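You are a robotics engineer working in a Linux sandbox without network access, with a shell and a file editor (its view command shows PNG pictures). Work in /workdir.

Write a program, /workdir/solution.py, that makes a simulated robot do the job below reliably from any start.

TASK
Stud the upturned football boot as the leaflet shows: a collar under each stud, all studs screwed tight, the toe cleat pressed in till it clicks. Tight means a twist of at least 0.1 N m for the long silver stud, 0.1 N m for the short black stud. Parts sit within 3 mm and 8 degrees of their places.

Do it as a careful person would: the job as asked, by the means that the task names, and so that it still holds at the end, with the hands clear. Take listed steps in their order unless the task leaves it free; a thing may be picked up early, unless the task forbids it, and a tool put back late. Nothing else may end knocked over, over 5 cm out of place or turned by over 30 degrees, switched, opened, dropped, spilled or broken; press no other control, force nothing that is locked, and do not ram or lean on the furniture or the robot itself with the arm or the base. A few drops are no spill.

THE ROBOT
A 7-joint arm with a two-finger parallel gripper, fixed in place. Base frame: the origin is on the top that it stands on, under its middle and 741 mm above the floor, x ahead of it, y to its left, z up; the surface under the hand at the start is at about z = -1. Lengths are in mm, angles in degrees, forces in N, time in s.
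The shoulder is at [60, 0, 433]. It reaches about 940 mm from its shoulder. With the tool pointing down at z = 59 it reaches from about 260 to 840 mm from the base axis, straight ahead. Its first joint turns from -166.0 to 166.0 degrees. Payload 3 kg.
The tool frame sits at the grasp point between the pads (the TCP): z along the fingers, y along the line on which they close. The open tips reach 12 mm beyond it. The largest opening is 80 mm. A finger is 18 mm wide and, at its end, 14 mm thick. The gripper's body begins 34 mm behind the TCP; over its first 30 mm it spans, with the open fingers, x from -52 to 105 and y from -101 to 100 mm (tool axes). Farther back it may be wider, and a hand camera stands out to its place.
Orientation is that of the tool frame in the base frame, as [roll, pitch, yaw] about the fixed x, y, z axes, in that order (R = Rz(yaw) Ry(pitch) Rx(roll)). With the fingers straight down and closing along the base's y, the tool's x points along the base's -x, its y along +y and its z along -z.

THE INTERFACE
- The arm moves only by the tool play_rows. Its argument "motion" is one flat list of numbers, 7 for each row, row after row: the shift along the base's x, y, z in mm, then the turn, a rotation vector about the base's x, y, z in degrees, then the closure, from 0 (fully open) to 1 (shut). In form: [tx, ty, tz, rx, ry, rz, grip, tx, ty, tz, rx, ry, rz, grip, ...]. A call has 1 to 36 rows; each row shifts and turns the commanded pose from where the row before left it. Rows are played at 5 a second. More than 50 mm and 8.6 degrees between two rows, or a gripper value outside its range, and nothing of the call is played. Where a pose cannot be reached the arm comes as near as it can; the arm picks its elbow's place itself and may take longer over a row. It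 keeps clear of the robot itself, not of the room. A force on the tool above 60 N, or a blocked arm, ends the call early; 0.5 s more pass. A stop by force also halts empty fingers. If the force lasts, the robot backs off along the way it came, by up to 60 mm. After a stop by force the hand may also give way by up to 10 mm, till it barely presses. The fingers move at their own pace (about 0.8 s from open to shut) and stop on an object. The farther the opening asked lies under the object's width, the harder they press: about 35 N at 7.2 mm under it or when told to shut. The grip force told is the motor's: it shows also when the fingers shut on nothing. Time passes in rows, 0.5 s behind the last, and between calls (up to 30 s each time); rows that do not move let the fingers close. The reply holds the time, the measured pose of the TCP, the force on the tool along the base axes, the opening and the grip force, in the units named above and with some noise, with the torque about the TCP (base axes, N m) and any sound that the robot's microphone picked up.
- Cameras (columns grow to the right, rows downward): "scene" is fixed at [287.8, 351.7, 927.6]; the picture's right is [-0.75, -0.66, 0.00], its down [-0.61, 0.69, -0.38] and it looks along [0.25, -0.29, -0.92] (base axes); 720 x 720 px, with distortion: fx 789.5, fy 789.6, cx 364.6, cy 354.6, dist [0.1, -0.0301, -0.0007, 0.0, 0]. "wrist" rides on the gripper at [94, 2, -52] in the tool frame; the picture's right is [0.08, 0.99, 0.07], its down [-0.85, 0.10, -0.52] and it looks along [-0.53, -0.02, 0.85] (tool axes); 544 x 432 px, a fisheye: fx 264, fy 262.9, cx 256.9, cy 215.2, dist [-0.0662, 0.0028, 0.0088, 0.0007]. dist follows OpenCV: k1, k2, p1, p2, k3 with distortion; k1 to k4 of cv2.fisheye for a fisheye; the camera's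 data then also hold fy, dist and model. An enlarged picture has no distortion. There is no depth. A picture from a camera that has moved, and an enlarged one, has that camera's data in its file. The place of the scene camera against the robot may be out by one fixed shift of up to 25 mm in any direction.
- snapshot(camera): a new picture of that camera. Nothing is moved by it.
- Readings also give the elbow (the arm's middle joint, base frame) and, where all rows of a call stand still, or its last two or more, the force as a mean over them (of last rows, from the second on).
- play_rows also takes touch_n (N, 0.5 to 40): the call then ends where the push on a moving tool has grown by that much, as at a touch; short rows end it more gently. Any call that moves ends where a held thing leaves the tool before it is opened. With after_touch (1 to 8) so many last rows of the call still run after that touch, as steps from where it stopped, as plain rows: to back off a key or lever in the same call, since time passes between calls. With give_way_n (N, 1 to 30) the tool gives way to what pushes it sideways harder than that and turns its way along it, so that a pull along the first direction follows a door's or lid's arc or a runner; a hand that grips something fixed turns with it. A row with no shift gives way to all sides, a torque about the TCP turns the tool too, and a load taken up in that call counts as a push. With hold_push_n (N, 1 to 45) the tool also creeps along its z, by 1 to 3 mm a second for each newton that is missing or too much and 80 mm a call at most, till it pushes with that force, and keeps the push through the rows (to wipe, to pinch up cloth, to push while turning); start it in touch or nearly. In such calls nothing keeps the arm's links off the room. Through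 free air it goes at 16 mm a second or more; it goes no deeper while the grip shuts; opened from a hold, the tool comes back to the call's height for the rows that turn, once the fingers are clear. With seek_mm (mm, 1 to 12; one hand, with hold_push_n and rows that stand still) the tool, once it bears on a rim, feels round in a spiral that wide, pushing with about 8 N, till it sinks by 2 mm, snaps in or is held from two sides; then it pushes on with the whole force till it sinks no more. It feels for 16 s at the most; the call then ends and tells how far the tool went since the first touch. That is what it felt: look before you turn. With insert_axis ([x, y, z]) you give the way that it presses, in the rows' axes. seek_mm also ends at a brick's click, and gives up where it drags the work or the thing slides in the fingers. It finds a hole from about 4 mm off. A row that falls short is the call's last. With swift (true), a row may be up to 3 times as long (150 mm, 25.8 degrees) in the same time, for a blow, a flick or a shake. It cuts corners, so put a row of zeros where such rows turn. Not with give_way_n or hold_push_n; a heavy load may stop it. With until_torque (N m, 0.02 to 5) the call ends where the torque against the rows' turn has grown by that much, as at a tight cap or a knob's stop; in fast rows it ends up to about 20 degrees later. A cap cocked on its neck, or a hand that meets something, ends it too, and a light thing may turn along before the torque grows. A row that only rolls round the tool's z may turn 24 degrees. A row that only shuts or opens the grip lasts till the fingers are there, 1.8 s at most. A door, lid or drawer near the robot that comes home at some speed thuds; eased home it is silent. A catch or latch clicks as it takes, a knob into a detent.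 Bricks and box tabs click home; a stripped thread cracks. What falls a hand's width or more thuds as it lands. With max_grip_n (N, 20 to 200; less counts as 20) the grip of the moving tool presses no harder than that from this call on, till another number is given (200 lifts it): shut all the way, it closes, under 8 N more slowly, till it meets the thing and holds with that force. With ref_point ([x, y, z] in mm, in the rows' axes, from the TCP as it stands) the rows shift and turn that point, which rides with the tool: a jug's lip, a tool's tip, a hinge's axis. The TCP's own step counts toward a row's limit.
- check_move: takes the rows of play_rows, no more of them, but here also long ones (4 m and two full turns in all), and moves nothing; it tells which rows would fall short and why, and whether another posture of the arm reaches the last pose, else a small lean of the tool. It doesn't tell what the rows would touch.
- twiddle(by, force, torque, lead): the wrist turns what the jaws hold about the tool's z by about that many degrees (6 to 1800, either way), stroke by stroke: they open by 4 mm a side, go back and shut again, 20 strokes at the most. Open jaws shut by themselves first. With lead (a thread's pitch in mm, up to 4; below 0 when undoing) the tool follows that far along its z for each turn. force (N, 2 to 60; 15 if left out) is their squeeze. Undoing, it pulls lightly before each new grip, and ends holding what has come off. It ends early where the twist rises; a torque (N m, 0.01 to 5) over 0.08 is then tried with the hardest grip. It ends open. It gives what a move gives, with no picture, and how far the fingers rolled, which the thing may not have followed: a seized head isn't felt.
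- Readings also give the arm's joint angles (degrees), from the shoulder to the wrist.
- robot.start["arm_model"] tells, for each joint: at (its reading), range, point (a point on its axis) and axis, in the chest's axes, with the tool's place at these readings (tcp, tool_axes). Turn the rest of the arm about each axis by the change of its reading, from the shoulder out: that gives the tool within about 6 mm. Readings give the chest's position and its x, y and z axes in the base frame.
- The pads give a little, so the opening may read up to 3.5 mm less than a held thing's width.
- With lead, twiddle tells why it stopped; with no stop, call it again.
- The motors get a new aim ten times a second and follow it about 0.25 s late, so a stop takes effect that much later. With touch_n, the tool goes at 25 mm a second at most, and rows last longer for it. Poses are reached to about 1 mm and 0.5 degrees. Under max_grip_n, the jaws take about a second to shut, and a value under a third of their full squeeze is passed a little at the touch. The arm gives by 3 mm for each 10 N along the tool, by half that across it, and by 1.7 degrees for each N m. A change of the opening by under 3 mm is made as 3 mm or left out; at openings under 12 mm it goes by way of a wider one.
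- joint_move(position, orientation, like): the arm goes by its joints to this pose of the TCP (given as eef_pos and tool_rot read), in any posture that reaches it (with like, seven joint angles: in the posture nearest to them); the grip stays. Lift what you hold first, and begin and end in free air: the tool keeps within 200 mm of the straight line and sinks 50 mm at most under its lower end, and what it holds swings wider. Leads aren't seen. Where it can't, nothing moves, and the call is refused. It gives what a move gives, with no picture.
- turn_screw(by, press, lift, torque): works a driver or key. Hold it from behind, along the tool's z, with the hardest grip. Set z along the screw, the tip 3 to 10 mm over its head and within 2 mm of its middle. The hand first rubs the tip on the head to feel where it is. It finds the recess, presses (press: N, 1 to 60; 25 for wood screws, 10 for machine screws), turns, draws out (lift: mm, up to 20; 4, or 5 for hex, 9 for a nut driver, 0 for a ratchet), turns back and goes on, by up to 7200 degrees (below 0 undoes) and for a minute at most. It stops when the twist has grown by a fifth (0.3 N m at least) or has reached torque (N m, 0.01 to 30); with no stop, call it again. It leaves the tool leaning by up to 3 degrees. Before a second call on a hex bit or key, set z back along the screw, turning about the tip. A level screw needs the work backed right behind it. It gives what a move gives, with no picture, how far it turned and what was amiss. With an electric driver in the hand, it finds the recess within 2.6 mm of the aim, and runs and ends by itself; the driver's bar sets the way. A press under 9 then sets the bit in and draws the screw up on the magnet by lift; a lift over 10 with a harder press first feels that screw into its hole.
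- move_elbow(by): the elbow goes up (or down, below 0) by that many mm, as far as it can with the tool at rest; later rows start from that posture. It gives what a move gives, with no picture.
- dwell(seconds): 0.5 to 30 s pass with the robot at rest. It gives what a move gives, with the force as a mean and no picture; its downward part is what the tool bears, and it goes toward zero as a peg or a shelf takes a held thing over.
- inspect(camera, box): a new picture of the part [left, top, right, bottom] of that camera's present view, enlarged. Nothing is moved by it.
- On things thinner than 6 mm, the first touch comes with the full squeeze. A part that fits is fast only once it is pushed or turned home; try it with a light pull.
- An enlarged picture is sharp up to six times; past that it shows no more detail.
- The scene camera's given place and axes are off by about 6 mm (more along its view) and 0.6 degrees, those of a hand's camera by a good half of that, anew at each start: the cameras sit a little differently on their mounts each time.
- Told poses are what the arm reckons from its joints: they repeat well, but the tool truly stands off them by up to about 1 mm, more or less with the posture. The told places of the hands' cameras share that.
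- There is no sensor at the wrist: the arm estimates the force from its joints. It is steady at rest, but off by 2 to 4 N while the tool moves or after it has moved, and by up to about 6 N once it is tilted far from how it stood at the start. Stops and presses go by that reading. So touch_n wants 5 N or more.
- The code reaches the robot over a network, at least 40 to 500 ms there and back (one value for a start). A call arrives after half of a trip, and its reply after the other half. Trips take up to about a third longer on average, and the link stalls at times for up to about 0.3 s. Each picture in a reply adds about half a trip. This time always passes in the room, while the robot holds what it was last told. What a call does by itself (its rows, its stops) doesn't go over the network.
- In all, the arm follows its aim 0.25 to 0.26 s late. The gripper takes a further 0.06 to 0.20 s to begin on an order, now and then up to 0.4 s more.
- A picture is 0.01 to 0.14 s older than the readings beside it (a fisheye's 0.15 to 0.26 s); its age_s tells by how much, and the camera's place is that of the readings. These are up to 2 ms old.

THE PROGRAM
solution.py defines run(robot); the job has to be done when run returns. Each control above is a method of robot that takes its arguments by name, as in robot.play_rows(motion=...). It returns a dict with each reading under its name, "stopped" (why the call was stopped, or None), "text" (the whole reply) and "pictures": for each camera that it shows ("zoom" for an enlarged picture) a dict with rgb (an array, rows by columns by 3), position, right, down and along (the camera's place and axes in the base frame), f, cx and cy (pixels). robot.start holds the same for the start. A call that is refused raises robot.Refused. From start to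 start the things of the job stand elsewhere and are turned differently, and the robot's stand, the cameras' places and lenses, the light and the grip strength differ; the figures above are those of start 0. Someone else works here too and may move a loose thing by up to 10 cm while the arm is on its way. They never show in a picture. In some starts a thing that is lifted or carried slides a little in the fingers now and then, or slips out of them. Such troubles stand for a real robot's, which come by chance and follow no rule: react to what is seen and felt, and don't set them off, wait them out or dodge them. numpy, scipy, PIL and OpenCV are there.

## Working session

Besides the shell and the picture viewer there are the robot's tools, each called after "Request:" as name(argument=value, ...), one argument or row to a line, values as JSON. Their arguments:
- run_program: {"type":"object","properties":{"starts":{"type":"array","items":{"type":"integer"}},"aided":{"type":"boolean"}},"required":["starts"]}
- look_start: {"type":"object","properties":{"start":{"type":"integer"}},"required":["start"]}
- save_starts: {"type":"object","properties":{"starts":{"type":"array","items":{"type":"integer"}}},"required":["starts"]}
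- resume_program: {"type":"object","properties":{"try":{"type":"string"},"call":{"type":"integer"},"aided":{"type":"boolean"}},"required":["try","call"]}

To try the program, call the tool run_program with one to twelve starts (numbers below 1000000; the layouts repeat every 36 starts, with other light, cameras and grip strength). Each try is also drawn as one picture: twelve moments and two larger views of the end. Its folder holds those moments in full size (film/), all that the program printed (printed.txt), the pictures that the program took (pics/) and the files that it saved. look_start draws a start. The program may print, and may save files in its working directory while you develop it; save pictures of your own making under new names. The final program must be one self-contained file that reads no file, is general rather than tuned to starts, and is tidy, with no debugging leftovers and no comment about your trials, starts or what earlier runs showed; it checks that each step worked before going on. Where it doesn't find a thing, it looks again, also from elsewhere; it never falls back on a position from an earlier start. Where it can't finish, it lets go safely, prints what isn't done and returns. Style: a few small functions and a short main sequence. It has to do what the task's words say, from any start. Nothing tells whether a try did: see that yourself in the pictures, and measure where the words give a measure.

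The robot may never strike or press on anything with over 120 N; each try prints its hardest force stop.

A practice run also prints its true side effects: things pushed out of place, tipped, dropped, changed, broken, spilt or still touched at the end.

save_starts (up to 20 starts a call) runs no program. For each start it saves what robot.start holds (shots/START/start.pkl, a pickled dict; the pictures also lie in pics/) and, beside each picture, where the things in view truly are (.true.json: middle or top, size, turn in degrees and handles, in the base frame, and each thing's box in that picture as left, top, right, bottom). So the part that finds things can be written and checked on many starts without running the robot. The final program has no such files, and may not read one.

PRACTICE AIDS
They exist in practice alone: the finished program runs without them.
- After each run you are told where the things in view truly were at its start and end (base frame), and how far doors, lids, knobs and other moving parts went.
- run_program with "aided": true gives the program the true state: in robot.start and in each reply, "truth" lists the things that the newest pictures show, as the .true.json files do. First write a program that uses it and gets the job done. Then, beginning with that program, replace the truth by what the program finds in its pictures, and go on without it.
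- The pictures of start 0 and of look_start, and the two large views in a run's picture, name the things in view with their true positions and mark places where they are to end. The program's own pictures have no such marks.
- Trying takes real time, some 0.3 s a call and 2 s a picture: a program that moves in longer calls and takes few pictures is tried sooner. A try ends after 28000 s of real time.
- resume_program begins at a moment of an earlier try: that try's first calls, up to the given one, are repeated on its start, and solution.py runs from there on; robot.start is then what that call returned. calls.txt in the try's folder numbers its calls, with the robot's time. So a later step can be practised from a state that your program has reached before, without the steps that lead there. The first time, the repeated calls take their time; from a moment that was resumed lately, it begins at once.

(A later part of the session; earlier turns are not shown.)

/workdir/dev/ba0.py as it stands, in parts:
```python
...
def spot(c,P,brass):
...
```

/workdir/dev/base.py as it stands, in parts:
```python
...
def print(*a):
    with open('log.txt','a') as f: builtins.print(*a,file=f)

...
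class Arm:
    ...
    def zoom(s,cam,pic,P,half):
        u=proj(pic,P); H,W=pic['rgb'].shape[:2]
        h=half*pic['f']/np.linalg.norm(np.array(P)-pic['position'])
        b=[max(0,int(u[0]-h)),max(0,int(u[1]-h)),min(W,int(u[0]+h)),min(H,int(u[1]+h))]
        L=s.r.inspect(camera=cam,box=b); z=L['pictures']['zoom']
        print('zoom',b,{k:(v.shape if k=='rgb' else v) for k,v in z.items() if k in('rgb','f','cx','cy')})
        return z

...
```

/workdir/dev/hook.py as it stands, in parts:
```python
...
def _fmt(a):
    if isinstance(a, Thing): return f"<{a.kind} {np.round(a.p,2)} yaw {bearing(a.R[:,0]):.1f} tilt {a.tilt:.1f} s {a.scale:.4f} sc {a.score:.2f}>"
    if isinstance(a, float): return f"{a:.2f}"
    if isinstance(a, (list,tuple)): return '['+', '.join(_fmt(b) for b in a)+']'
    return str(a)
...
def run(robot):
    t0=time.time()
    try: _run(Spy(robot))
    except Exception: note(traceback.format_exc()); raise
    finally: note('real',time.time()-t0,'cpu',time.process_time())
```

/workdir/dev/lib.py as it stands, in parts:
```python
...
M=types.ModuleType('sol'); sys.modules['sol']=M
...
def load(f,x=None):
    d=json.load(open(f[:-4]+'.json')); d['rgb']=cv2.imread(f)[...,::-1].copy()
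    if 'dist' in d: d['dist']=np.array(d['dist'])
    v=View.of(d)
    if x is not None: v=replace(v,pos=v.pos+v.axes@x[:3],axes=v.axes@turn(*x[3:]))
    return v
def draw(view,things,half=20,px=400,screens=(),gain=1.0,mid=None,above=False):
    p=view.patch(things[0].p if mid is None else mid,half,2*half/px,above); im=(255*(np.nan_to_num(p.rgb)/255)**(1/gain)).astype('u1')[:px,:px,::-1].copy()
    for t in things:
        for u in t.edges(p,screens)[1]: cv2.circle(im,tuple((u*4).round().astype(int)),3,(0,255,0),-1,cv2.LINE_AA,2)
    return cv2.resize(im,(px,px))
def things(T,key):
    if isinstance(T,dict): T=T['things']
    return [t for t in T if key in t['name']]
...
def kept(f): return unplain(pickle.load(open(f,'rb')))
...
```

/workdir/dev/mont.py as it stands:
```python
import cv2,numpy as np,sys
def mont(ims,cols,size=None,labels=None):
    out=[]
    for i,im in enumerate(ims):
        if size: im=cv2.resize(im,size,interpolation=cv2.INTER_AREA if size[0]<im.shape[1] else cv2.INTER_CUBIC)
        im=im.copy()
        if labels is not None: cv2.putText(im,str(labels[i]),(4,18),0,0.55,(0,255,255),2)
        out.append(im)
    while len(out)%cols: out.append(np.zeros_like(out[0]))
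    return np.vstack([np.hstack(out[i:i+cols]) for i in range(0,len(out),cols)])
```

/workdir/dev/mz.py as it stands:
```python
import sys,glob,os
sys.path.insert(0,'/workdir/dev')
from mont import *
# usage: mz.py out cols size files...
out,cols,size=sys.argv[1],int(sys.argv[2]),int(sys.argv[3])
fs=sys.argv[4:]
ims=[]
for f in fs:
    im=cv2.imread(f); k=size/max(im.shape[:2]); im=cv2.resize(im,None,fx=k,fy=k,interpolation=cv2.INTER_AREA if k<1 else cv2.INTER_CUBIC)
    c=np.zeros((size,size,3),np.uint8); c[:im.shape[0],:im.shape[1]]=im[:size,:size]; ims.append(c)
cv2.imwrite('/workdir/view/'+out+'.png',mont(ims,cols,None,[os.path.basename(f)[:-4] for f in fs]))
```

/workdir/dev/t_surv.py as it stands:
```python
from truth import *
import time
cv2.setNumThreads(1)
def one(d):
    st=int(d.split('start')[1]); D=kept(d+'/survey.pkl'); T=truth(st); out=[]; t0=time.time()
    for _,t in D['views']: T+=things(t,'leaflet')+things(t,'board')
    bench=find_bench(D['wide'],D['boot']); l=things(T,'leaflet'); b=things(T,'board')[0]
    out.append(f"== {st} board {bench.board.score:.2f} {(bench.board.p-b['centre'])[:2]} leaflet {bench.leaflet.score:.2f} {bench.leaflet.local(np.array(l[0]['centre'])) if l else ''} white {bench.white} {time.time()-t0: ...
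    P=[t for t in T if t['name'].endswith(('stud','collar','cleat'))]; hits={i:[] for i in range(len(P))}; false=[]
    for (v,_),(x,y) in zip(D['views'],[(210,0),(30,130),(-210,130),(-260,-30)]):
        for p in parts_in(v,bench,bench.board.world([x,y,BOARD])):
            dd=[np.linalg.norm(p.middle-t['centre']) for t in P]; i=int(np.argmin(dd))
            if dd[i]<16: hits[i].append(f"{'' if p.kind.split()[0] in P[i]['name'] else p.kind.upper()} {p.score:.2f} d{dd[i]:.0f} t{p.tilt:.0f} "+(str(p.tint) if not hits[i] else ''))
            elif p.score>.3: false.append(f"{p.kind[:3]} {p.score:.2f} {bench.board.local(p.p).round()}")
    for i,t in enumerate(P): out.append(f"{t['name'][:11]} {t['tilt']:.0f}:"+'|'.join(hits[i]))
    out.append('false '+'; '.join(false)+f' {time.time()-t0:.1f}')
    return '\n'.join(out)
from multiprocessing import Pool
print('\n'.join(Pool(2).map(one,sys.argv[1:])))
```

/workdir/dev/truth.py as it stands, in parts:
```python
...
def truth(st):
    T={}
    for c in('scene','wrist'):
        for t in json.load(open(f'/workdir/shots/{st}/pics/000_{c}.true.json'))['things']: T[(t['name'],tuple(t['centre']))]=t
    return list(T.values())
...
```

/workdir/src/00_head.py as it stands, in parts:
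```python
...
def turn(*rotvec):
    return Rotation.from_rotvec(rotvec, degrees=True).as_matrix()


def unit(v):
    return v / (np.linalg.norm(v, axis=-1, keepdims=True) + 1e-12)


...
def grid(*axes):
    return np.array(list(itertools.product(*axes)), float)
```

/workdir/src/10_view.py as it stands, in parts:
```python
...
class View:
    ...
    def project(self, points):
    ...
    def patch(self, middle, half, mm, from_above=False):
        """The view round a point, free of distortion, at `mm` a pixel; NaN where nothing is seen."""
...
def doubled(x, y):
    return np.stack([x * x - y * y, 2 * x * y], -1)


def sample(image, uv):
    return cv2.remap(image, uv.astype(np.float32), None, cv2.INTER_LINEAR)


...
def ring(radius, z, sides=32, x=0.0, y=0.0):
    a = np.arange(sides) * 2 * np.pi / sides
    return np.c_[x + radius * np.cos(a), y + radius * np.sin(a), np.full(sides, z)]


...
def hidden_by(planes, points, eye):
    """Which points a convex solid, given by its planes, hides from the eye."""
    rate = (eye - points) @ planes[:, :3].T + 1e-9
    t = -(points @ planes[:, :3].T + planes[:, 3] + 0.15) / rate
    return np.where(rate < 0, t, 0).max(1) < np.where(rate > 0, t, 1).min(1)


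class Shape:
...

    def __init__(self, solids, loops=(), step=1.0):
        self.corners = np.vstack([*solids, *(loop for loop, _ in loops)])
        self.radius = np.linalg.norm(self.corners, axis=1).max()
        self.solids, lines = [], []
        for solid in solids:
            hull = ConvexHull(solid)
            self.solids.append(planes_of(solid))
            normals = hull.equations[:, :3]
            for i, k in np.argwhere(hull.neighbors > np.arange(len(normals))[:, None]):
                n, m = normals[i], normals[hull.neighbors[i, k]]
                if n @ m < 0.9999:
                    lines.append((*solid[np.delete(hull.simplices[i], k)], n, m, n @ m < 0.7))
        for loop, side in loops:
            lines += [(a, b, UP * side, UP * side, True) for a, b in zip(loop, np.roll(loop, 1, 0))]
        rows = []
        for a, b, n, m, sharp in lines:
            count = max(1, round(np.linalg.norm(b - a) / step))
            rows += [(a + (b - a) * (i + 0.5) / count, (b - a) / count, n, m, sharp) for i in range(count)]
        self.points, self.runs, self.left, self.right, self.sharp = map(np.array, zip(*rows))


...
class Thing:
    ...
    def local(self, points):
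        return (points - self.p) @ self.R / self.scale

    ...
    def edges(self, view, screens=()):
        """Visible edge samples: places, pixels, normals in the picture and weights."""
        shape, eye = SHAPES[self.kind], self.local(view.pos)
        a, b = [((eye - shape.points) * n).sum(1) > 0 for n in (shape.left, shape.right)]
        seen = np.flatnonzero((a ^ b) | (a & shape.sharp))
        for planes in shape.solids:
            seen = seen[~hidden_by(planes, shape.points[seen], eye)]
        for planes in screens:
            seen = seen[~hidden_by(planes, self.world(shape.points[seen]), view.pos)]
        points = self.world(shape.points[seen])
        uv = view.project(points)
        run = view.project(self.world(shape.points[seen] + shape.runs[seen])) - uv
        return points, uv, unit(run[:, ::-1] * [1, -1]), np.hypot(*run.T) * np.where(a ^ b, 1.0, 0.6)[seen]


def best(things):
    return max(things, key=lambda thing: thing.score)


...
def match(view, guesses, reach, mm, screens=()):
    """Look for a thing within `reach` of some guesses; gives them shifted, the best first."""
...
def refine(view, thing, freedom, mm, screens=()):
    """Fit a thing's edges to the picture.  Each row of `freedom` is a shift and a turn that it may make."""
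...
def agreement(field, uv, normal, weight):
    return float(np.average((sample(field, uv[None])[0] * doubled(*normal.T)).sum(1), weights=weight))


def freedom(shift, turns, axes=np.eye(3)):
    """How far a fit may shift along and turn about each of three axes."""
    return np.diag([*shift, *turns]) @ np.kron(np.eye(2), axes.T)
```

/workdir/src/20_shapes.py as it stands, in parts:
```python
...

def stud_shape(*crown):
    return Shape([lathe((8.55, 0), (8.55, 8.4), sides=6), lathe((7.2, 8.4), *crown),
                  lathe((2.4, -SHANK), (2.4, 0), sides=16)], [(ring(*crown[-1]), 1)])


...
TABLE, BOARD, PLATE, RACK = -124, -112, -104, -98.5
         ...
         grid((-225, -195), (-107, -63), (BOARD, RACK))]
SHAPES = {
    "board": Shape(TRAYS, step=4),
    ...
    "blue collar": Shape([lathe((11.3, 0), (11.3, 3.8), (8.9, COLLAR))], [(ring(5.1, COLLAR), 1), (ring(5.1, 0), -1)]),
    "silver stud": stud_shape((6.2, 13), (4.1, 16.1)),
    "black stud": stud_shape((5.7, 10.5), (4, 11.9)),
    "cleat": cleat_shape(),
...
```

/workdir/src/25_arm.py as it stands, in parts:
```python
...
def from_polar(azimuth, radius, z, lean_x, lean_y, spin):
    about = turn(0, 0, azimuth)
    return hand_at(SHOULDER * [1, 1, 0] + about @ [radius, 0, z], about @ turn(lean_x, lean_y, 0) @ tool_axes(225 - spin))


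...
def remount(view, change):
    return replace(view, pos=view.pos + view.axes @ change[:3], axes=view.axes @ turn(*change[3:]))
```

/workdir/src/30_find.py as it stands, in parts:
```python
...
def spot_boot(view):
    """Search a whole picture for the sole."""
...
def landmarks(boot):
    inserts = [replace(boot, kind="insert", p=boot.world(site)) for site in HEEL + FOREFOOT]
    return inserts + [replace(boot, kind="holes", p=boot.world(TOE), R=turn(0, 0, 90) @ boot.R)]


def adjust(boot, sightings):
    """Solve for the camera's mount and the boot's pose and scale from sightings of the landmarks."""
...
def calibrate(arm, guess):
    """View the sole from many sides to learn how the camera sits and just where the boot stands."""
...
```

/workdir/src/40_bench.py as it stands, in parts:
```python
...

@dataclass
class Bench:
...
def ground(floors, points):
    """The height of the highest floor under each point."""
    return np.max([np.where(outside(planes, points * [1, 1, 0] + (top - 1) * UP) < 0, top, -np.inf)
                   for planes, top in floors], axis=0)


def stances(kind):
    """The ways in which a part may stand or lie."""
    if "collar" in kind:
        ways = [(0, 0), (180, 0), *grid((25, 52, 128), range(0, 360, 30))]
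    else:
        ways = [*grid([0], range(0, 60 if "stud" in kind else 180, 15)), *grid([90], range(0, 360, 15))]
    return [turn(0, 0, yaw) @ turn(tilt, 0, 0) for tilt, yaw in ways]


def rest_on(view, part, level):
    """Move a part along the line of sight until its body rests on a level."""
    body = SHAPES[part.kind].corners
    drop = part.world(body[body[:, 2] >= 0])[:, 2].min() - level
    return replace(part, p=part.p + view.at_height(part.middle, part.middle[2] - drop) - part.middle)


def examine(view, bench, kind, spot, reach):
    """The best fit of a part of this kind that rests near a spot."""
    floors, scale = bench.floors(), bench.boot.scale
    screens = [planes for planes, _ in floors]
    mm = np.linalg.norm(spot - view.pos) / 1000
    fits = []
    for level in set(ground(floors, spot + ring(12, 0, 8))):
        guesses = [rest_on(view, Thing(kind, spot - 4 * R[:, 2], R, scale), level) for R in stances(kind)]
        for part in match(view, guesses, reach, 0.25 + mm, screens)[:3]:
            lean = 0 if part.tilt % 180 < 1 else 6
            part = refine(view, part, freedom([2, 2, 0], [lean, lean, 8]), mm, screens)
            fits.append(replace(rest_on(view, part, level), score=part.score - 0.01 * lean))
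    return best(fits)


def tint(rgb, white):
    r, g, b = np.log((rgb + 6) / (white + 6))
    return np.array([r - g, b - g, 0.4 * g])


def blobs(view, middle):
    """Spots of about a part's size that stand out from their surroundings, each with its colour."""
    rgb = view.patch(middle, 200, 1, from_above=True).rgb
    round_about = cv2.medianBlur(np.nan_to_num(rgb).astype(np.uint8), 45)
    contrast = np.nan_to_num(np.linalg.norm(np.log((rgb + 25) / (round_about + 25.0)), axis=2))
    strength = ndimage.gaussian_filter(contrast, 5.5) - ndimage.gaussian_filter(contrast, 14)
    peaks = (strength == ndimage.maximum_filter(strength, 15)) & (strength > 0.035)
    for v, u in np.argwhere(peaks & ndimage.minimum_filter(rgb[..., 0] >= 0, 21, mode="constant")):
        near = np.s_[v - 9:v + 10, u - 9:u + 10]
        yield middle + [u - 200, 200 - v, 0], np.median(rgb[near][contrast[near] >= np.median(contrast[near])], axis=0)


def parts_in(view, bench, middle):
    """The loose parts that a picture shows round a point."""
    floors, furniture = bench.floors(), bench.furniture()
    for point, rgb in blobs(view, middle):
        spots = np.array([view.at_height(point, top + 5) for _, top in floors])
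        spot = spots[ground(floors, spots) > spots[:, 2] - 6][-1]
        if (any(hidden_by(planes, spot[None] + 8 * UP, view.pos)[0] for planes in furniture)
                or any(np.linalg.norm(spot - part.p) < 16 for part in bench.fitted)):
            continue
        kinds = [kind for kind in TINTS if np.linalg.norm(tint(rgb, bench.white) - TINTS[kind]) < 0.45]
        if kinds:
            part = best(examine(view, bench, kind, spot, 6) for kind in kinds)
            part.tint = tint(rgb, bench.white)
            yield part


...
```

```bash
cd /workdir && python3 - <<'EOF'
s=open('src/40_bench.py').read()
a=s.index('def examine('); b=s.index('def tint(')
s=s[:a]+'''def below(level):
    return [np.array([[0, 0, 1, -level]])]


def examine(view, bench, kind, spot, reach):
    """The best fit of a part of this kind that rests near a spot."""
    floors, scale = bench.floors(), bench.boot.scale
    mm = np.linalg.norm(spot - view.pos) / 1000
    fits = []
    for level in set(ground(floors, spot + ring(12, 0, 8))):
        guesses = [rest_on(view, Thing(kind, spot - 4 * R[:, 2], R, scale), level) for R in stances(kind)]
        for part in match(view, guesses, reach, 0.25 + mm, below(level))[:4]:
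            lean = 0 if part.tilt % 180 < 1 else 6
            part = rest_on(view, refine(view, part, freedom([2, 2, 0], [lean, lean, 8]), mm, below(level)), level)
            afloat = abs(ground(floors, part.middle + ring(4, 0, 8)) - level).min() > 1
            fits.append(replace(part, score=part.score - 0.005 * lean - 0.3 * afloat))
    return best(fits)


'''+s[b:]
a=s.index('def tint('); b=s.index('def parts_in(')
s=s[:a]+'''def tint(rgb, white):
    """Redness, blueness and lightness against a reference colour."""
    return np.log((rgb + 10.0) / (white + 10.0)) @ np.array([[1, 0, 0], [-1, -1, 0.4], [0, 1, 0]])


def blobs(view, middle):
    """Spots of about a part's size that stand out in hue or lightness, each with its colour."""
    rgb = view.patch(middle, 200, 1, from_above=True).rgb
    difference = np.nan_to_num(tint(rgb, cv2.medianBlur(np.nan_to_num(rgb).astype(np.uint8), 45)))
    contrast = np.linalg.norm(difference, axis=2)
    strength = ndimage.gaussian_filter(contrast, 5) - ndimage.gaussian_filter(contrast, 12)
    peaks = (strength == ndimage.maximum_filter(strength, 11)) & (strength > 0.018)
    for v, u in np.argwhere(peaks & ndimage.minimum_filter(rgb[..., 0] >= 0, 21, mode="constant")):
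        near = np.s_[v - 8:v + 9, u - 8:u + 9]
        yield middle + [u - 200, 200 - v, 0], np.median(rgb[near][contrast[near] >= np.median(contrast[near])], axis=0)


'''+s[b:]
a=s.index('TINTS ='); b=s.index('@dataclass')
s=s[:a]+'''TINTS = {"blue collar": (-0.2, 0.5, -0.4), "orange collar": (0.72, -0.6, -0.5), "black stud": (0.1, -0.05, -0.9),
         "silver stud": (0.12, -0.05, -0.2), "cleat": (0, 0, 0.1)}


'''+s[b:]
s=s.replace("< 0.45]","< 0.42]").replace("for part in bench.fitted)):","for part in (*bench.fitted, *landmarks(bench.boot)))):").replace("examine(view, bench, kind, spot, 6)","examine(view, bench, kind, spot, 8)")
open('src/40_bench.py','w').write(s)
s=open('dev/t_surv.py').read()
s=s.replace("elif p.score>.3","elif p.score>.5").replace('''"+(str(p.tint) if not hits[i] else ''))''','")').replace("if dd[i]<16:","if p.score>.5 and (p.tilt>1 or dd[i]>8) or dd[i]<10 and P[i]['tilt']: ims.append(cv2.putText(draw(v,[p],22,200,gain=1.7),f'{p.kind[:3]} {p.score:.2f} t{p.tilt:.0f}',(2,14),0,.5,(0,0,255),1))\n            if dd[i]<10:").replace("false=[]","false=[]; ims=[]").replace("return '\\n'.join(out)","return '  '.join(out),ims").replace("print('\\n'.join(Pool(2).map(one,sys.argv[1:])))","R=Pool(2).map(one,sys.argv[1:]); print('\\n'.join(r[0] for r in R)); cv2.imwrite('../view/a.png',mont(sum((r[1] for r in R),[]),10))").replace("t['name'][:11]","t['name'][:7]")
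open('dev/t_surv.py','w').write(s)
EOF
cd dev; export OMP_NUM_THREADS=1; time python3 t_surv.py ../runs/013_start{7,28,20,33,17,21}
```

```text
== 7 board 0.42 [-0.62 -0.59] leaflet 0.82 [ -0.19  99.68 130.94] white [206. 207. 193.] 1.2  blue st 0: 0.96 d1 t0 | 0.95 d1 t0   blue st 0: 0.91 d1 t0 | 0.91 d1 t0   orange  0:SILVER STUD 0.50 d4 t0 | 0.94 d2 t0 | 0.96 d2 t0   orange  0: 0.87 d1 t0 | 0.91 d1 t0   orange  0: 0.93 d1 t0   orange  180: 0.91 d2 t180 | 0.96 d1 t180   long si 90:  long si 90:  short b 90: 0.45 d4 t0   short b 90:SILVER STUD 0.28 d5 t0 | 0.51 d4 t0   short b 90:  short b 90: 0.49 d7 t0   white t 0: 0.97 d4 t0 |SILVER STUD 0.32 d8 t0   false blu 0.59 [-398.  116. -115.]; blu 0.52 [-381.   48. -112.]; blu 0.57 [-362.   69. -114.]; blu 0.62 [-354.  122. -115.]; blu 0.63 [-346.   98. -112.] 15.4
== 28 board 0.58 [-0.67 -1.85] leaflet 0.80 [ -0.46 100.54 132.54] white [194. 182. 163.] 1.1  blue st 0: 0.97 d1 t0 | 0.95 d1 t0   blue st 0: 0.96 d1 t0 | 0.96 d1 t0   orange  0: 0.97 d0 t0 | 0.97 d1 t0   orange  0: 0.93 d1 t0 | 0.89 d1 t0   orange  0: 0.94 d1 t0   orange  0: 0.91 d1 t0 | 0.89 d1 t0   long si 0: 0.69 d1 t0   long si 0: 0.59 d2 t0 | 0.39 d2 t0   short b 0: 0.75 d1 t0   short b 0: 0.77 d1 t0 | 0.78 d1 t0   short b 0: 0.87 d1 t0   short b 0: 0.92 d1 t0   white t 0: 0.95 d3 t0 |SILVER STUD 0.35 d7 t0   false ora 0.58 [ 398.   61. -112.]; ora 0.69 [ 165.   58. -100.]; ora 0.64 [ 164.   37. -100.]; ora 0.53 [-349.  226. -112.]; cle 0.50 [-395.   49. -124.] 13.0
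== 20 board 0.55 [-0.27 -0.79] leaflet 0.74 [ -0.99  96.6  132.25] white [229. 249. 238.] 1.1  blue st 60: 0.78 d2 t61   blue st 0: 0.96 d1 t0 | 0.96 d0 t0   orange  0: 0.97 d0 t0 | 0.97 d1 t0   orange  0: 0.93 d1 t0 |SILVER STUD 0.37 d5 t0 | 0.96 d0 t0 |SILVER STUD 0.49 d4 t0   orange  0: 0.95 d1 t0 | 0.94 d1 t0   orange  0: 0.94 d1 t0 | 0.97 d1 t0   long si 0: 0.65 d1 t0   long si 0: 0.71 d0 t0   short b 0: 0.88 d2 t0   short b 0: 0.93 d2 t0 | 0.88 d2 t0   short b 0: 0.92 d2 t0   short b 0: 0.91 d2 t0   white t 0:SILVER STUD 0.40 d6 t0 | 0.97 d3 t0 |SILVER STUD 0.34 d8 t0 |SILVER STUD 0.34 d9 t0   false cle 0.52 [ 129.  171. -124.]; blu 0.52 [-371.  100. -116.]; blu 0.59 [-380.   77. -112.]; blu 0.53 [-367.   44. -114.]; blu 0.73 [-278.   84. -102.]; cle 0.63 [-161.  187. -124.]; blu 0.54 [-401.   49. -112.]; blu 0.57 [-376.   86. -112.]; blu 0.55 [-373.  131. -112.]; blu 0.55 [-373.  131. -112.] 21.1
== 33 board 0.51 [-3.48 -0.42] leaflet 0.86 [  1.12  99.98 130.79] white [250. 247. 243.] 1.1  blue st 0: 0.97 d2 t0 | 0.97 d2 t0   blue st 0: 0.97 d2 t0 | 0.95 d2 t0   orange  0:SILVER STUD 0.49 d4 t0 | 0.95 d2 t0   orange  0: 0.96 d2 t0   orange  0:  orange  0:SILVER STUD 0.63 d5 t0 | 0.93 d3 t0 |SILVER STUD 0.62 d3 t0   long si 0: 0.69 d2 t0   long si 0: 0.70 d2 t0   short b 0: 0.85 d3 t0 | 0.75 d4 t0   short b 0: 0.83 d3 t0   short b 90:SILVER STUD 0.43 d8 t0   short b 0: 0.76 d3 t0   white t 0: 0.95 d4 t0 |SILVER STUD 0.40 d8 t0   false ora 0.52 [ 317.  142. -112.]; ora 0.54 [ 356.   79. -112.]; bla 0.58 [ 250.  -24. -112.]; blu 0.55 [-391.  104. -112.]; blu 0.51 [-391.  100. -112.] 21.3
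== 17 board 0.45 [-1.88 -0.49] leaflet 0.80 [ -0.68  97.94 132.63] white [211. 200. 208.] 1.1  blue st 0: 0.96 d1 t0 | 0.97 d1 t0 |CLEAT 0.35 d4 t0   blue st 49: 0.85 d1 t50 | 0.81 d1 t50   orange  0: 0.96 d1 t0 | 0.96 d1 t0   orange  0: 0.92 d1 t0   orange  0: 0.94 d1 t0 | 0.94 d1 t0 | 0.92 d1 t0   orange  0: 0.96 d1 t0 | 0.98 d1 t0   long si 0: 0.81 d1 t0   long si 0:  short b 0: 0.94 d2 t0   short b 0: 0.96 d2 t0 | 0.92 d2 t0   short b 0: 0.93 d2 t0   short b 0: 0.95 d2 t0   white t 0:SILVER STUD 0.34 d6 t0 | 0.97 d3 t0 |SILVER STUD 0.40 d7 t0   false blu 0.51 [-366.   44. -115.]; blu 0.58 [-378.   80. -112.]; blu 0.61 [-383.  110. -115.]; blu 0.55 [-403.   50. -112.]; ora 0.91 [-279.   58. -124.]; blu 0.58 [-377.   85. -112.]; blu 0.62 [-430.   81. -112.]; blu 0.50 [-333.   93. -115.]; blu 0.68 [-376.  129. -115.] 13.8
== 21 board 0.38 [-0.87 -1.69] leaflet 0.75 [ -0.16  99.29 129.56] white [177. 175. 178.] 1.1  blue st 0: 0.97 d4 t0 | 0.96 d4 t0   blue st 0: 0.96 d4 t0 | 0.97 d4 t0   orange  0: 0.94 d3 t0 | 0.90 d3 t0   orange  0: 0.94 d3 t0 | 0.92 d3 t0   orange  0: 0.93 d3 t0   orange  180: 0.93 d3 t180 | 0.92 d3 t180   long si 0: 0.78 d2 t0   long si 0: 0.78 d2 t0   short b 0:  short b 0:  short b 0:  short b 0: 0.89 d4 t0   white t 0: 0.97 d5 t0   false blu 0.60 [-419.  121. -115.]; blu 0.58 [-416.   85. -112.]; blu 0.58 [-410.  106. -116.] 10.7
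real	0m48.486s
user	1m34.750s
sys	0m0.453s
```

View /workdir/view/a.png

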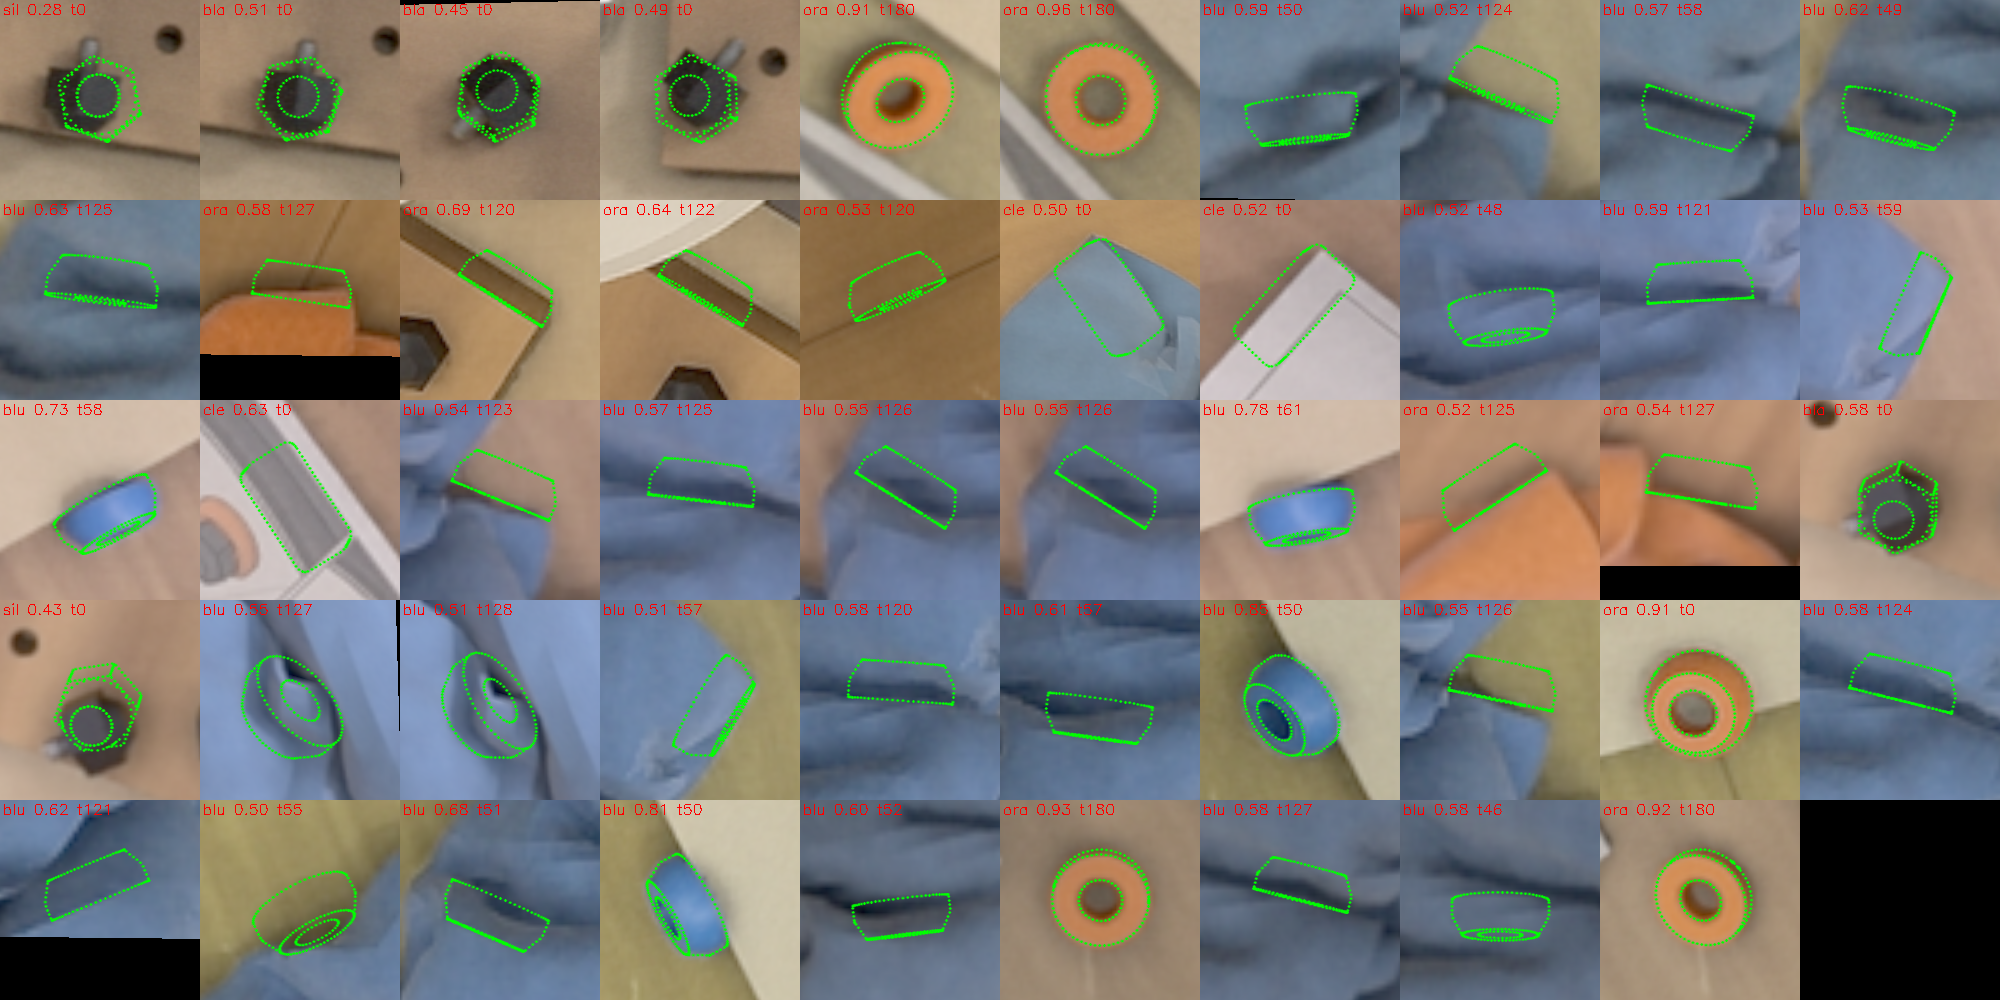

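```bash
cd /workdir && python3 - <<'EOF'
s=open('src/10_view.py').read()
s=s.replace('''        return points, uv, unit(run[:, ::-1] * [1, -1]), np.hypot(*run.T) * np.where(a ^ b, 1.0, 0.6)[seen]
''','''        sight = unit(shape.points[seen] - eye)
        aside = shape.points[seen] + 40 * sight + [[[0.6]], [[-0.6]]] * unit(np.cross(shape.runs[seen], sight))
        inner = np.all(sum(hidden_by(planes, aside, eye) for planes in shape.solids), axis=0)
        return points, uv, unit(run[:, ::-1] * [1, -1]), np.hypot(*run.T) * np.where(inner, shape.inner, 1.0)
''').replace("np.where(rate < 0, t, 0).max(1) < np.where(rate > 0, t, 1).min(1)","np.where(rate < 0, t, 0).max(-1) < np.where(rate > 0, t, 1).min(-1)")
s=s.replace("loops=(), step=1.0):\n","loops=(), step=1.0, inner=0.7):\n        self.inner = inner\n")
s=s.replace('''    return float(np.average((sample(field, uv[None])[0] * doubled(*normal.T)).sum(1), weights=weight))
''','''    """The share of a model's edges that the picture bears out, in the direction where that is least."""
    met = (sample(field, uv[None])[0] * doubled(*normal.T)).sum(1)
    spread = normal.T * weight
    return float(np.linalg.eigvals(np.linalg.solve(spread @ normal + np.eye(2), spread * met @ normal)).real.min())
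''')
open('src/10_view.py','w').write(s)
s=open('src/20_shapes.py').read()
s=s.replace("def stud_shape(*crown):","def stud_shape(*crown, inner):").replace("[(ring(*crown[-1]), 1)])","[(ring(*crown[-1]), 1)], inner=inner)").replace("(4.1, 16.1))","(4.1, 16.1), inner=0.8)").replace("(4, 11.9))","(4, 11.9), inner=0.25)")
open('src/20_shapes.py','w').write(s)
EOF
cd dev; cat > t_cal.py <<'EOF'
from truth import *
cv2.setNumThreads(1)
class Fake:
    def __init__(s,d): s.files=sorted(glob.glob(d+'/pics/*zoom.png'))[:10]; s.mount=np.zeros(6); s.aim=from_polar(0,500,300,0,0,0); s.views=[]
    def follow(s,*a,**k): pass
    def look(s,*a): v=load(s.files.pop(0)); s.views.append(v); return remount(v,s.mount)
def one(d):
    st=int(d.split('start')[1]); D=kept(d+'/survey.pkl'); a=Fake(d); M.note=lambda*a:0; S=[]
    w=[f for f in sorted(glob.glob(d+'/pics/*wrist.png')) if f<a.files[0]][-1]
    def adj(b,s): S[:]=s; return adjust(b,s)
    M.adjust=adj
    b=calibrate(a,spot_boot(load(w))); mk=landmarks(b)
    res=np.array([(remount(v,a.mount).project(mk[i].p)-uv)/v.focal*np.linalg.norm(mk[i].p-v.pos) for v,i,uv in S])
    o=f"{st} {a.mount} {_fmt(b)} n {len(S)} med {np.median(abs(res)):.2f} max {abs(res).max():.2f}\n  "
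    for V in a.views:
        k=[j for j,x in enumerate(S) if x[0].rgb is V.rgb]; o+=f"{len(k)}{res[k].mean(0)}".replace('  ',' ')
    fix=lambda v:remount(remount(v,-D['mount']),a.mount)
    if st!=3:
        pickle.dump(dict(boot=b.__dict__,mount=a.mount,views=[[fix(v).__dict__,t] for v,t in D['views']],wide=fix(D['wide']).__dict__),open(d+'/survey.pkl','wb'))
    return o
from lib import _fmt
from multiprocessing import Pool
print('\n'.join(Pool(2).map(one,sys.argv[1:])))
EOF
export OMP_NUM_THREADS=1; python3 t_cal.py ../runs/013_start*; sed -i 's/d{dd\[i\]:.0f} t{p.tilt:.0f} ")/{(p.middle-P[i]["centre"])[:2].round().astype(int)} t{p.tilt:.0f} ") if p.score>.35 else 0/; s/p.score>.5/p.score>.35/g; s/P\[i\]\["centre"\]/P[i][CE]/; s/^import time/import time; CE="centre"/' t_surv.py;  python3 t_surv.py ../runs/013_start{7,20,33,21}
```

```text
== 7 board 0.31 [-0.75 -0.97] leaflet 0.80 [ -0.3  100.02 131.72] white [206. 207. 193.] 1.6  blue st 0: 0.95 [ 0 -1] t0 | 0.93 [0 0] t0   blue st 0: 0.91 [0 0] t0 | 0.91 [0 0] t0   orange  0:SILVER STUD 0.37 [-4 -1] t0 | 0.92 [-1 -1] t0 | 0.96 [-1  0] t0   orange  0: 0.83 [-1 -1] t0 | 0.88 [-1  0] t0   orange  0: 0.92 [0 0] t0   orange  180: 0.88 [-1  0] t180 | 0.95 [0 0] t180   long si 90:CLEAT 0.37 [1 4] t0   long si 90:  short b 90: 0.38 [-2  1] t0   short b 90: 0.45 [2 0] t0   short b 90:  short b 90: 0.56 [ 2 -1] t89   white t 0: 0.93 [0 0] t0   false cle 0.41 [ 270.  116. -112.]; blu 0.37 [-339.  188. -114.]; blu 0.39 [-347.   44. -115.]; cle 0.35 [-289.  116. -124.]; cle 0.39 [-265. -120. -112.] 17.9
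== 20 board 0.38 [-0.2  -0.49] leaflet 0.67 [ -0.75  96.59 132.01] white [229. 249. 238.] 1.6  blue st 60: 0.59 [-1 -1] t57 | 0.69 [-1 -1] t62   blue st 0: 0.96 [0 1] t0 | 0.95 [0 0] t0   orange  0: 0.96 [0 0] t0 | 0.96 [0 0] t0   orange  0: 0.91 [0 1] t0 | 0.95 [0 0] t0   orange  0: 0.94 [0 1] t0 | 0.93 [0 0] t0   orange  0: 0.92 [0 0] t0 | 0.96 [-1  1] t0   long si 0: 0.65 [0 1] t0   long si 0: 0.71 [0 0] t0   short b 0: 0.77 [0 1] t0   short b 0: 0.90 [0 0] t0 | 0.86 [0 0] t0   short b 0: 0.87 [0 1] t0   short b 0: 0.87 [0 1] t0   white t 0: 0.93 [-1  0] t0   false cle 0.43 [-270.  116. -112.]; cle 0.39 [-265. -122. -112.] 24.6
== 33 board 0.37 [-3.78  0.07] leaflet 0.82 [  1.24  99.86 132.73] white [250. 246. 243.] 1.5  blue st 0: 0.97 [-2  0] t0 | 0.96 [-2  0] t0   blue st 0: 0.96 [-2  0] t0 | 0.94 [-1  1] t0   orange  0:SILVER STUD 0.35 [-2  4] t0 | 0.93 [-2  0] t0   orange  0: 0.95 [-2  0] t0   orange  0:  orange  0:SILVER STUD 0.54 [-4  1] t0 | 0.92 [-3  0] t0 |SILVER STUD 0.46 [ 1 -1] t0   long si 0: 0.65 [-1  1] t0   long si 0: 0.70 [-2  2] t0   short b 0: 0.82 [-2  1] t0 | 0.68 [-3  1] t0   short b 0: 0.84 [-1  1] t0   short b 90:SILVER STUD 0.40 [-8  0] t0   short b 0: 0.81 [-2  1] t0   white t 0: 0.90 [-2  0] t0   false bla 0.57 [ 250.  -25. -112.]; cle 0.44 [-273.  115. -112.]; cle 0.44 [-273.  112. -112.]; cle 0.45 [-266. -121. -112.] 26.3
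== 21 board 0.24 [-1.65 -2.01] leaflet 0.71 [ -0.93  99.25 132.59] white [176. 175. 178.] 1.6  blue st 0: 0.96 [0 0] t0 | 0.95 [ 0 -1] t0   blue st 0: 0.95 [0 0] t0 | 0.96 [ 0 -1] t0   orange  0: 0.93 [-1 -1] t0 | 0.90 [0 0] t10   orange  0: 0.93 [0 0] t0 | 0.90 [0 0] t0   orange  0: 0.91 [ 0 -1] t0   orange  180: 0.93 [-1 -1] t180 | 0.89 [-1 -1] t180   long si 0: 0.79 [0 0] t0   long si 0: 0.74 [ 0 -1] t0   short b 0:  short b 0:  short b 0:  short b 0: 0.81 [1 0] t0   white t 0: 0.95 [0 0] t0   false cle 0.37 [ 268.  115. -112.]; sil 0.36 [-408.  153. -124.]; cle 0.39 [-273. -116. -112.] 14.2/workdir/dev/t_cal.py:16: RuntimeWarning: Mean of empty slice.
  k=[j for j,x in enumerate(S) if x[0].rgb is V.rgb]; o+=f"{len(k)}{res[k].mean(0)}".replace('  ',' ')
numpy/_core/_methods.py:136: RuntimeWarning: invalid value encountered in divide
  ret = um.true_divide(
multiprocessing.pool.RemoteTraceback: 
"""
Traceback (most recent call last):
  File "/workdir/dev/t_cal.py", line 12, in one
    b=calibrate(a,spot_boot(load(w))); mk=landmarks(b)
  File "sol", line 488, in calibrate
sol.Trouble: the inserts cannot be made out
"""

The above exception was the direct cause of the following exception:

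Traceback (most recent call last):
  File "/workdir/dev/t_cal.py", line 23, in <module>
    print('\n'.join(Pool(2).map(one,sys.argv[1:])))
                    ~~~~~~~~~~~^^^^^^^^^^^^^^^^^^
sol.Trouble: the inserts cannot be made out
```

View /workdir/view/a.png

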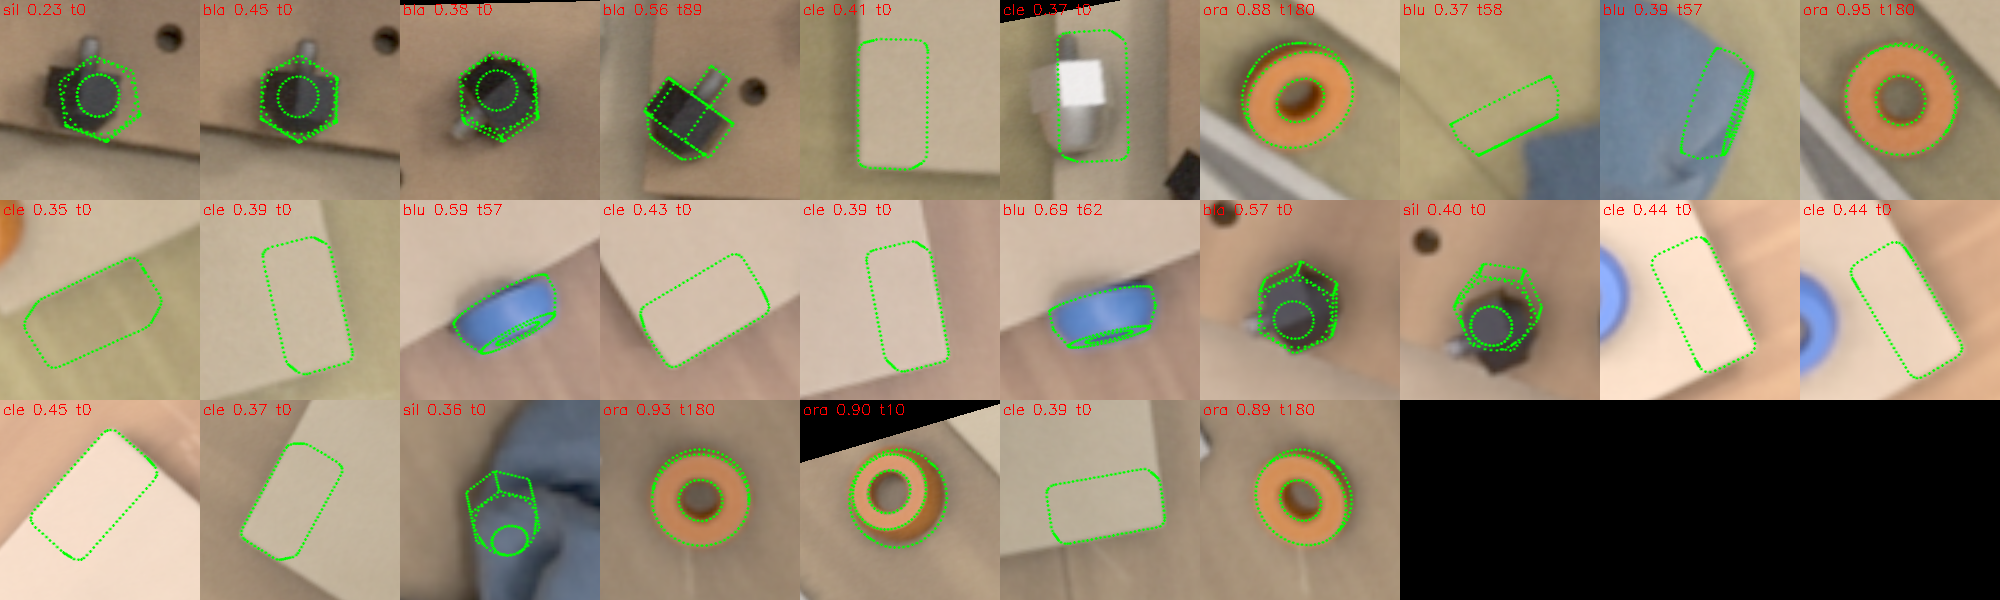

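```bash
cd /workdir && python3 - <<'EOF'
s=open('src/40_bench.py').read()
a=s.index('def stances('); b=s.index('def rest_on(')
s=s[:a]+'''def stances(kind, at_slot):
    """The ways in which a part may lie or lean; only a slot holds a stud or the cleat upright."""
    if "collar" in kind:
        ways = [(0, 0), (180, 0), *grid((25, 52, 128), range(0, 360, 30))]
    else:
        ways = [*grid((55, 90), range(0, 360, 15)), *grid([0] * at_slot, range(0, 60 if "stud" in kind else 180, 15))]
    return [turn(0, 0, yaw) @ turn(tilt, 0, 0) for tilt, yaw in ways]


'''+s[b:]
s=s.replace('''    fits = []
    for level''','''    at_slot = int(np.linalg.norm(bench.board.local(spot) - SLOTS, axis=1).min() < 12)
    fits = []
    for level''').replace("in stances(kind)]","in stances(kind, at_slot)]").replace("[:4]:","[:6]:")
open('src/40_bench.py','w').write(s)
s=open('src/20_shapes.py').read()
s=s.replace("SHAPES = {","SLOTS = np.r_[grid((185, 231), (-46, 0, 46), [RACK]), [(-210, -85, RACK)]]\nSHAPES = {")
open('src/20_shapes.py','w').write(s)
EOF
cd dev; export OMP_NUM_THREADS=1; python3 t_cal.py ../runs/013_start{0,7,17,20,21,28,33} 2>&1; python3 - <<'EOF'
from truth import *
for st in (0,7,17,20,21,28,33):
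    T=truth(st); B=kept(f'../runs/013_start{st}/survey.pkl')['boot']; s=B.scale
    z=[t['centre'][2]+(112-4)*s if t['centre'][2]>B.p[2]-114*s else t['centre'][2]+(124-4)*s for t in things(T,'collar') if t['tilt']%180==0]+[t['centre'][2]+(98.5-(4.5 if 'silv' in t['name'] else 2.45))*s for t in T if t['name'].endswith(' stud') and not t['tilt']]
    print(st,round(B.p[2]-np.mean(z),2),np.round(np.array(z)-np.mean(z),1))
EOF
```

```text
/workdir/dev/t_cal.py:16: RuntimeWarning: Mean of empty slice.
  k=[j for j,x in enumerate(S) if x[0].rgb is V.rgb]; o+=f"{len(k)}{res[k].mean(0)}".replace('  ',' ')
numpy/_core/_methods.py:136: RuntimeWarning: invalid value encountered in divide
  ret = um.true_divide(
multiprocessing.pool.RemoteTraceback: 
"""
Traceback (most recent call last):
  File "/workdir/dev/t_cal.py", line 12, in one
    b=calibrate(a,spot_boot(load(w))); mk=landmarks(b)
  File "sol", line 489, in calibrate
sol.Trouble: the inserts cannot be made out
"""

The above exception was the direct cause of the following exception:

Traceback (most recent call last):
  File "/workdir/dev/t_cal.py", line 23, in <module>
    print('\n'.join(Pool(2).map(one,sys.argv[1:])))
                    ~~~~~~~~~~~^^^^^^^^^^^^^^^^^^
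sol.Trouble: the inserts cannot be made out
0 1.28 [-0.5 -0.5 -0.2 -0.5 -0.2 -0.5  0.4  0.4  0.4  0.4  0.4  0.4]
7 0.56 [ 0.  0.  0.  0. -0. -0.]
17 0.37 [-0.4 -0.4 -0.4 -0.1 -0.4  0.2  0.2  0.3  0.3  0.3  0.3]
20 0.57 [ 0.2  0.2  0.2 -0.5  0.2 -0.1 -0.1 -0.  -0.  -0.  -0. ]
21 0.05 [-0.5 -0.5 -0.1 -0.1 -0.1 -0.1  0.3  0.3  0.2  0.2  0.2  0.2]
28 -0.74 [-0.5 -0.  -0.5 -0.  -0.  -0.   0.2  0.2  0.1  0.1  0.1  0.1]
33 -0.66 [-0.  -0.  -0.  -0.  -0.2 -0.  -0.  -0.   0.2  0.2  0.2]
```

```bash
cd /workdir/dev; export OMP_NUM_THREADS=1; python3 -W ignore t_cal.py ../runs/013_start{0,7,17,20,21,28} 2>&1 | tail -20;  python3 -W ignore t_cal.py ../runs/013_start33 2>&1 | tail -2; python3 mz.py a 5 400 $(ls ../runs/013_start33/pics/*zoom.png | head -10)
```

```text
    return list(map(*args))
  File "/workdir/dev/t_cal.py", line 12, in one
    b=calibrate(a,spot_boot(load(w))); mk=landmarks(b)
  File "sol", line 489, in calibrate
sol.Trouble: the inserts cannot be made out
"""

The above exception was the direct cause of the following exception:

Traceback (most recent call last):
  File "/workdir/dev/t_cal.py", line 23, in <module>
    print('\n'.join(Pool(2).map(one,sys.argv[1:])))
                    ~~~~~~~~~~~^^^^^^^^^^^^^^^^^^
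sol.Trouble: the inserts cannot be made out
33 [ 4.64 -1.23  3.79 -0.24  0.52  0.15] <boot [527.94 294.   126.91] yaw 3.1 tilt 0.0 s 1.0696 sc 0.80> n 50 med 0.22 max 2.44
  7[-0.14 -0.07]7[-0.43 1.12]0[nan nan]4[-0.39 0.26]5[ 0.07 -0.05]7[0.34 0.13]7[ 0.3 -0.06]2[-0.46 -0.12]5[-0.1  0.03]6[ 0.  -0.05]
```

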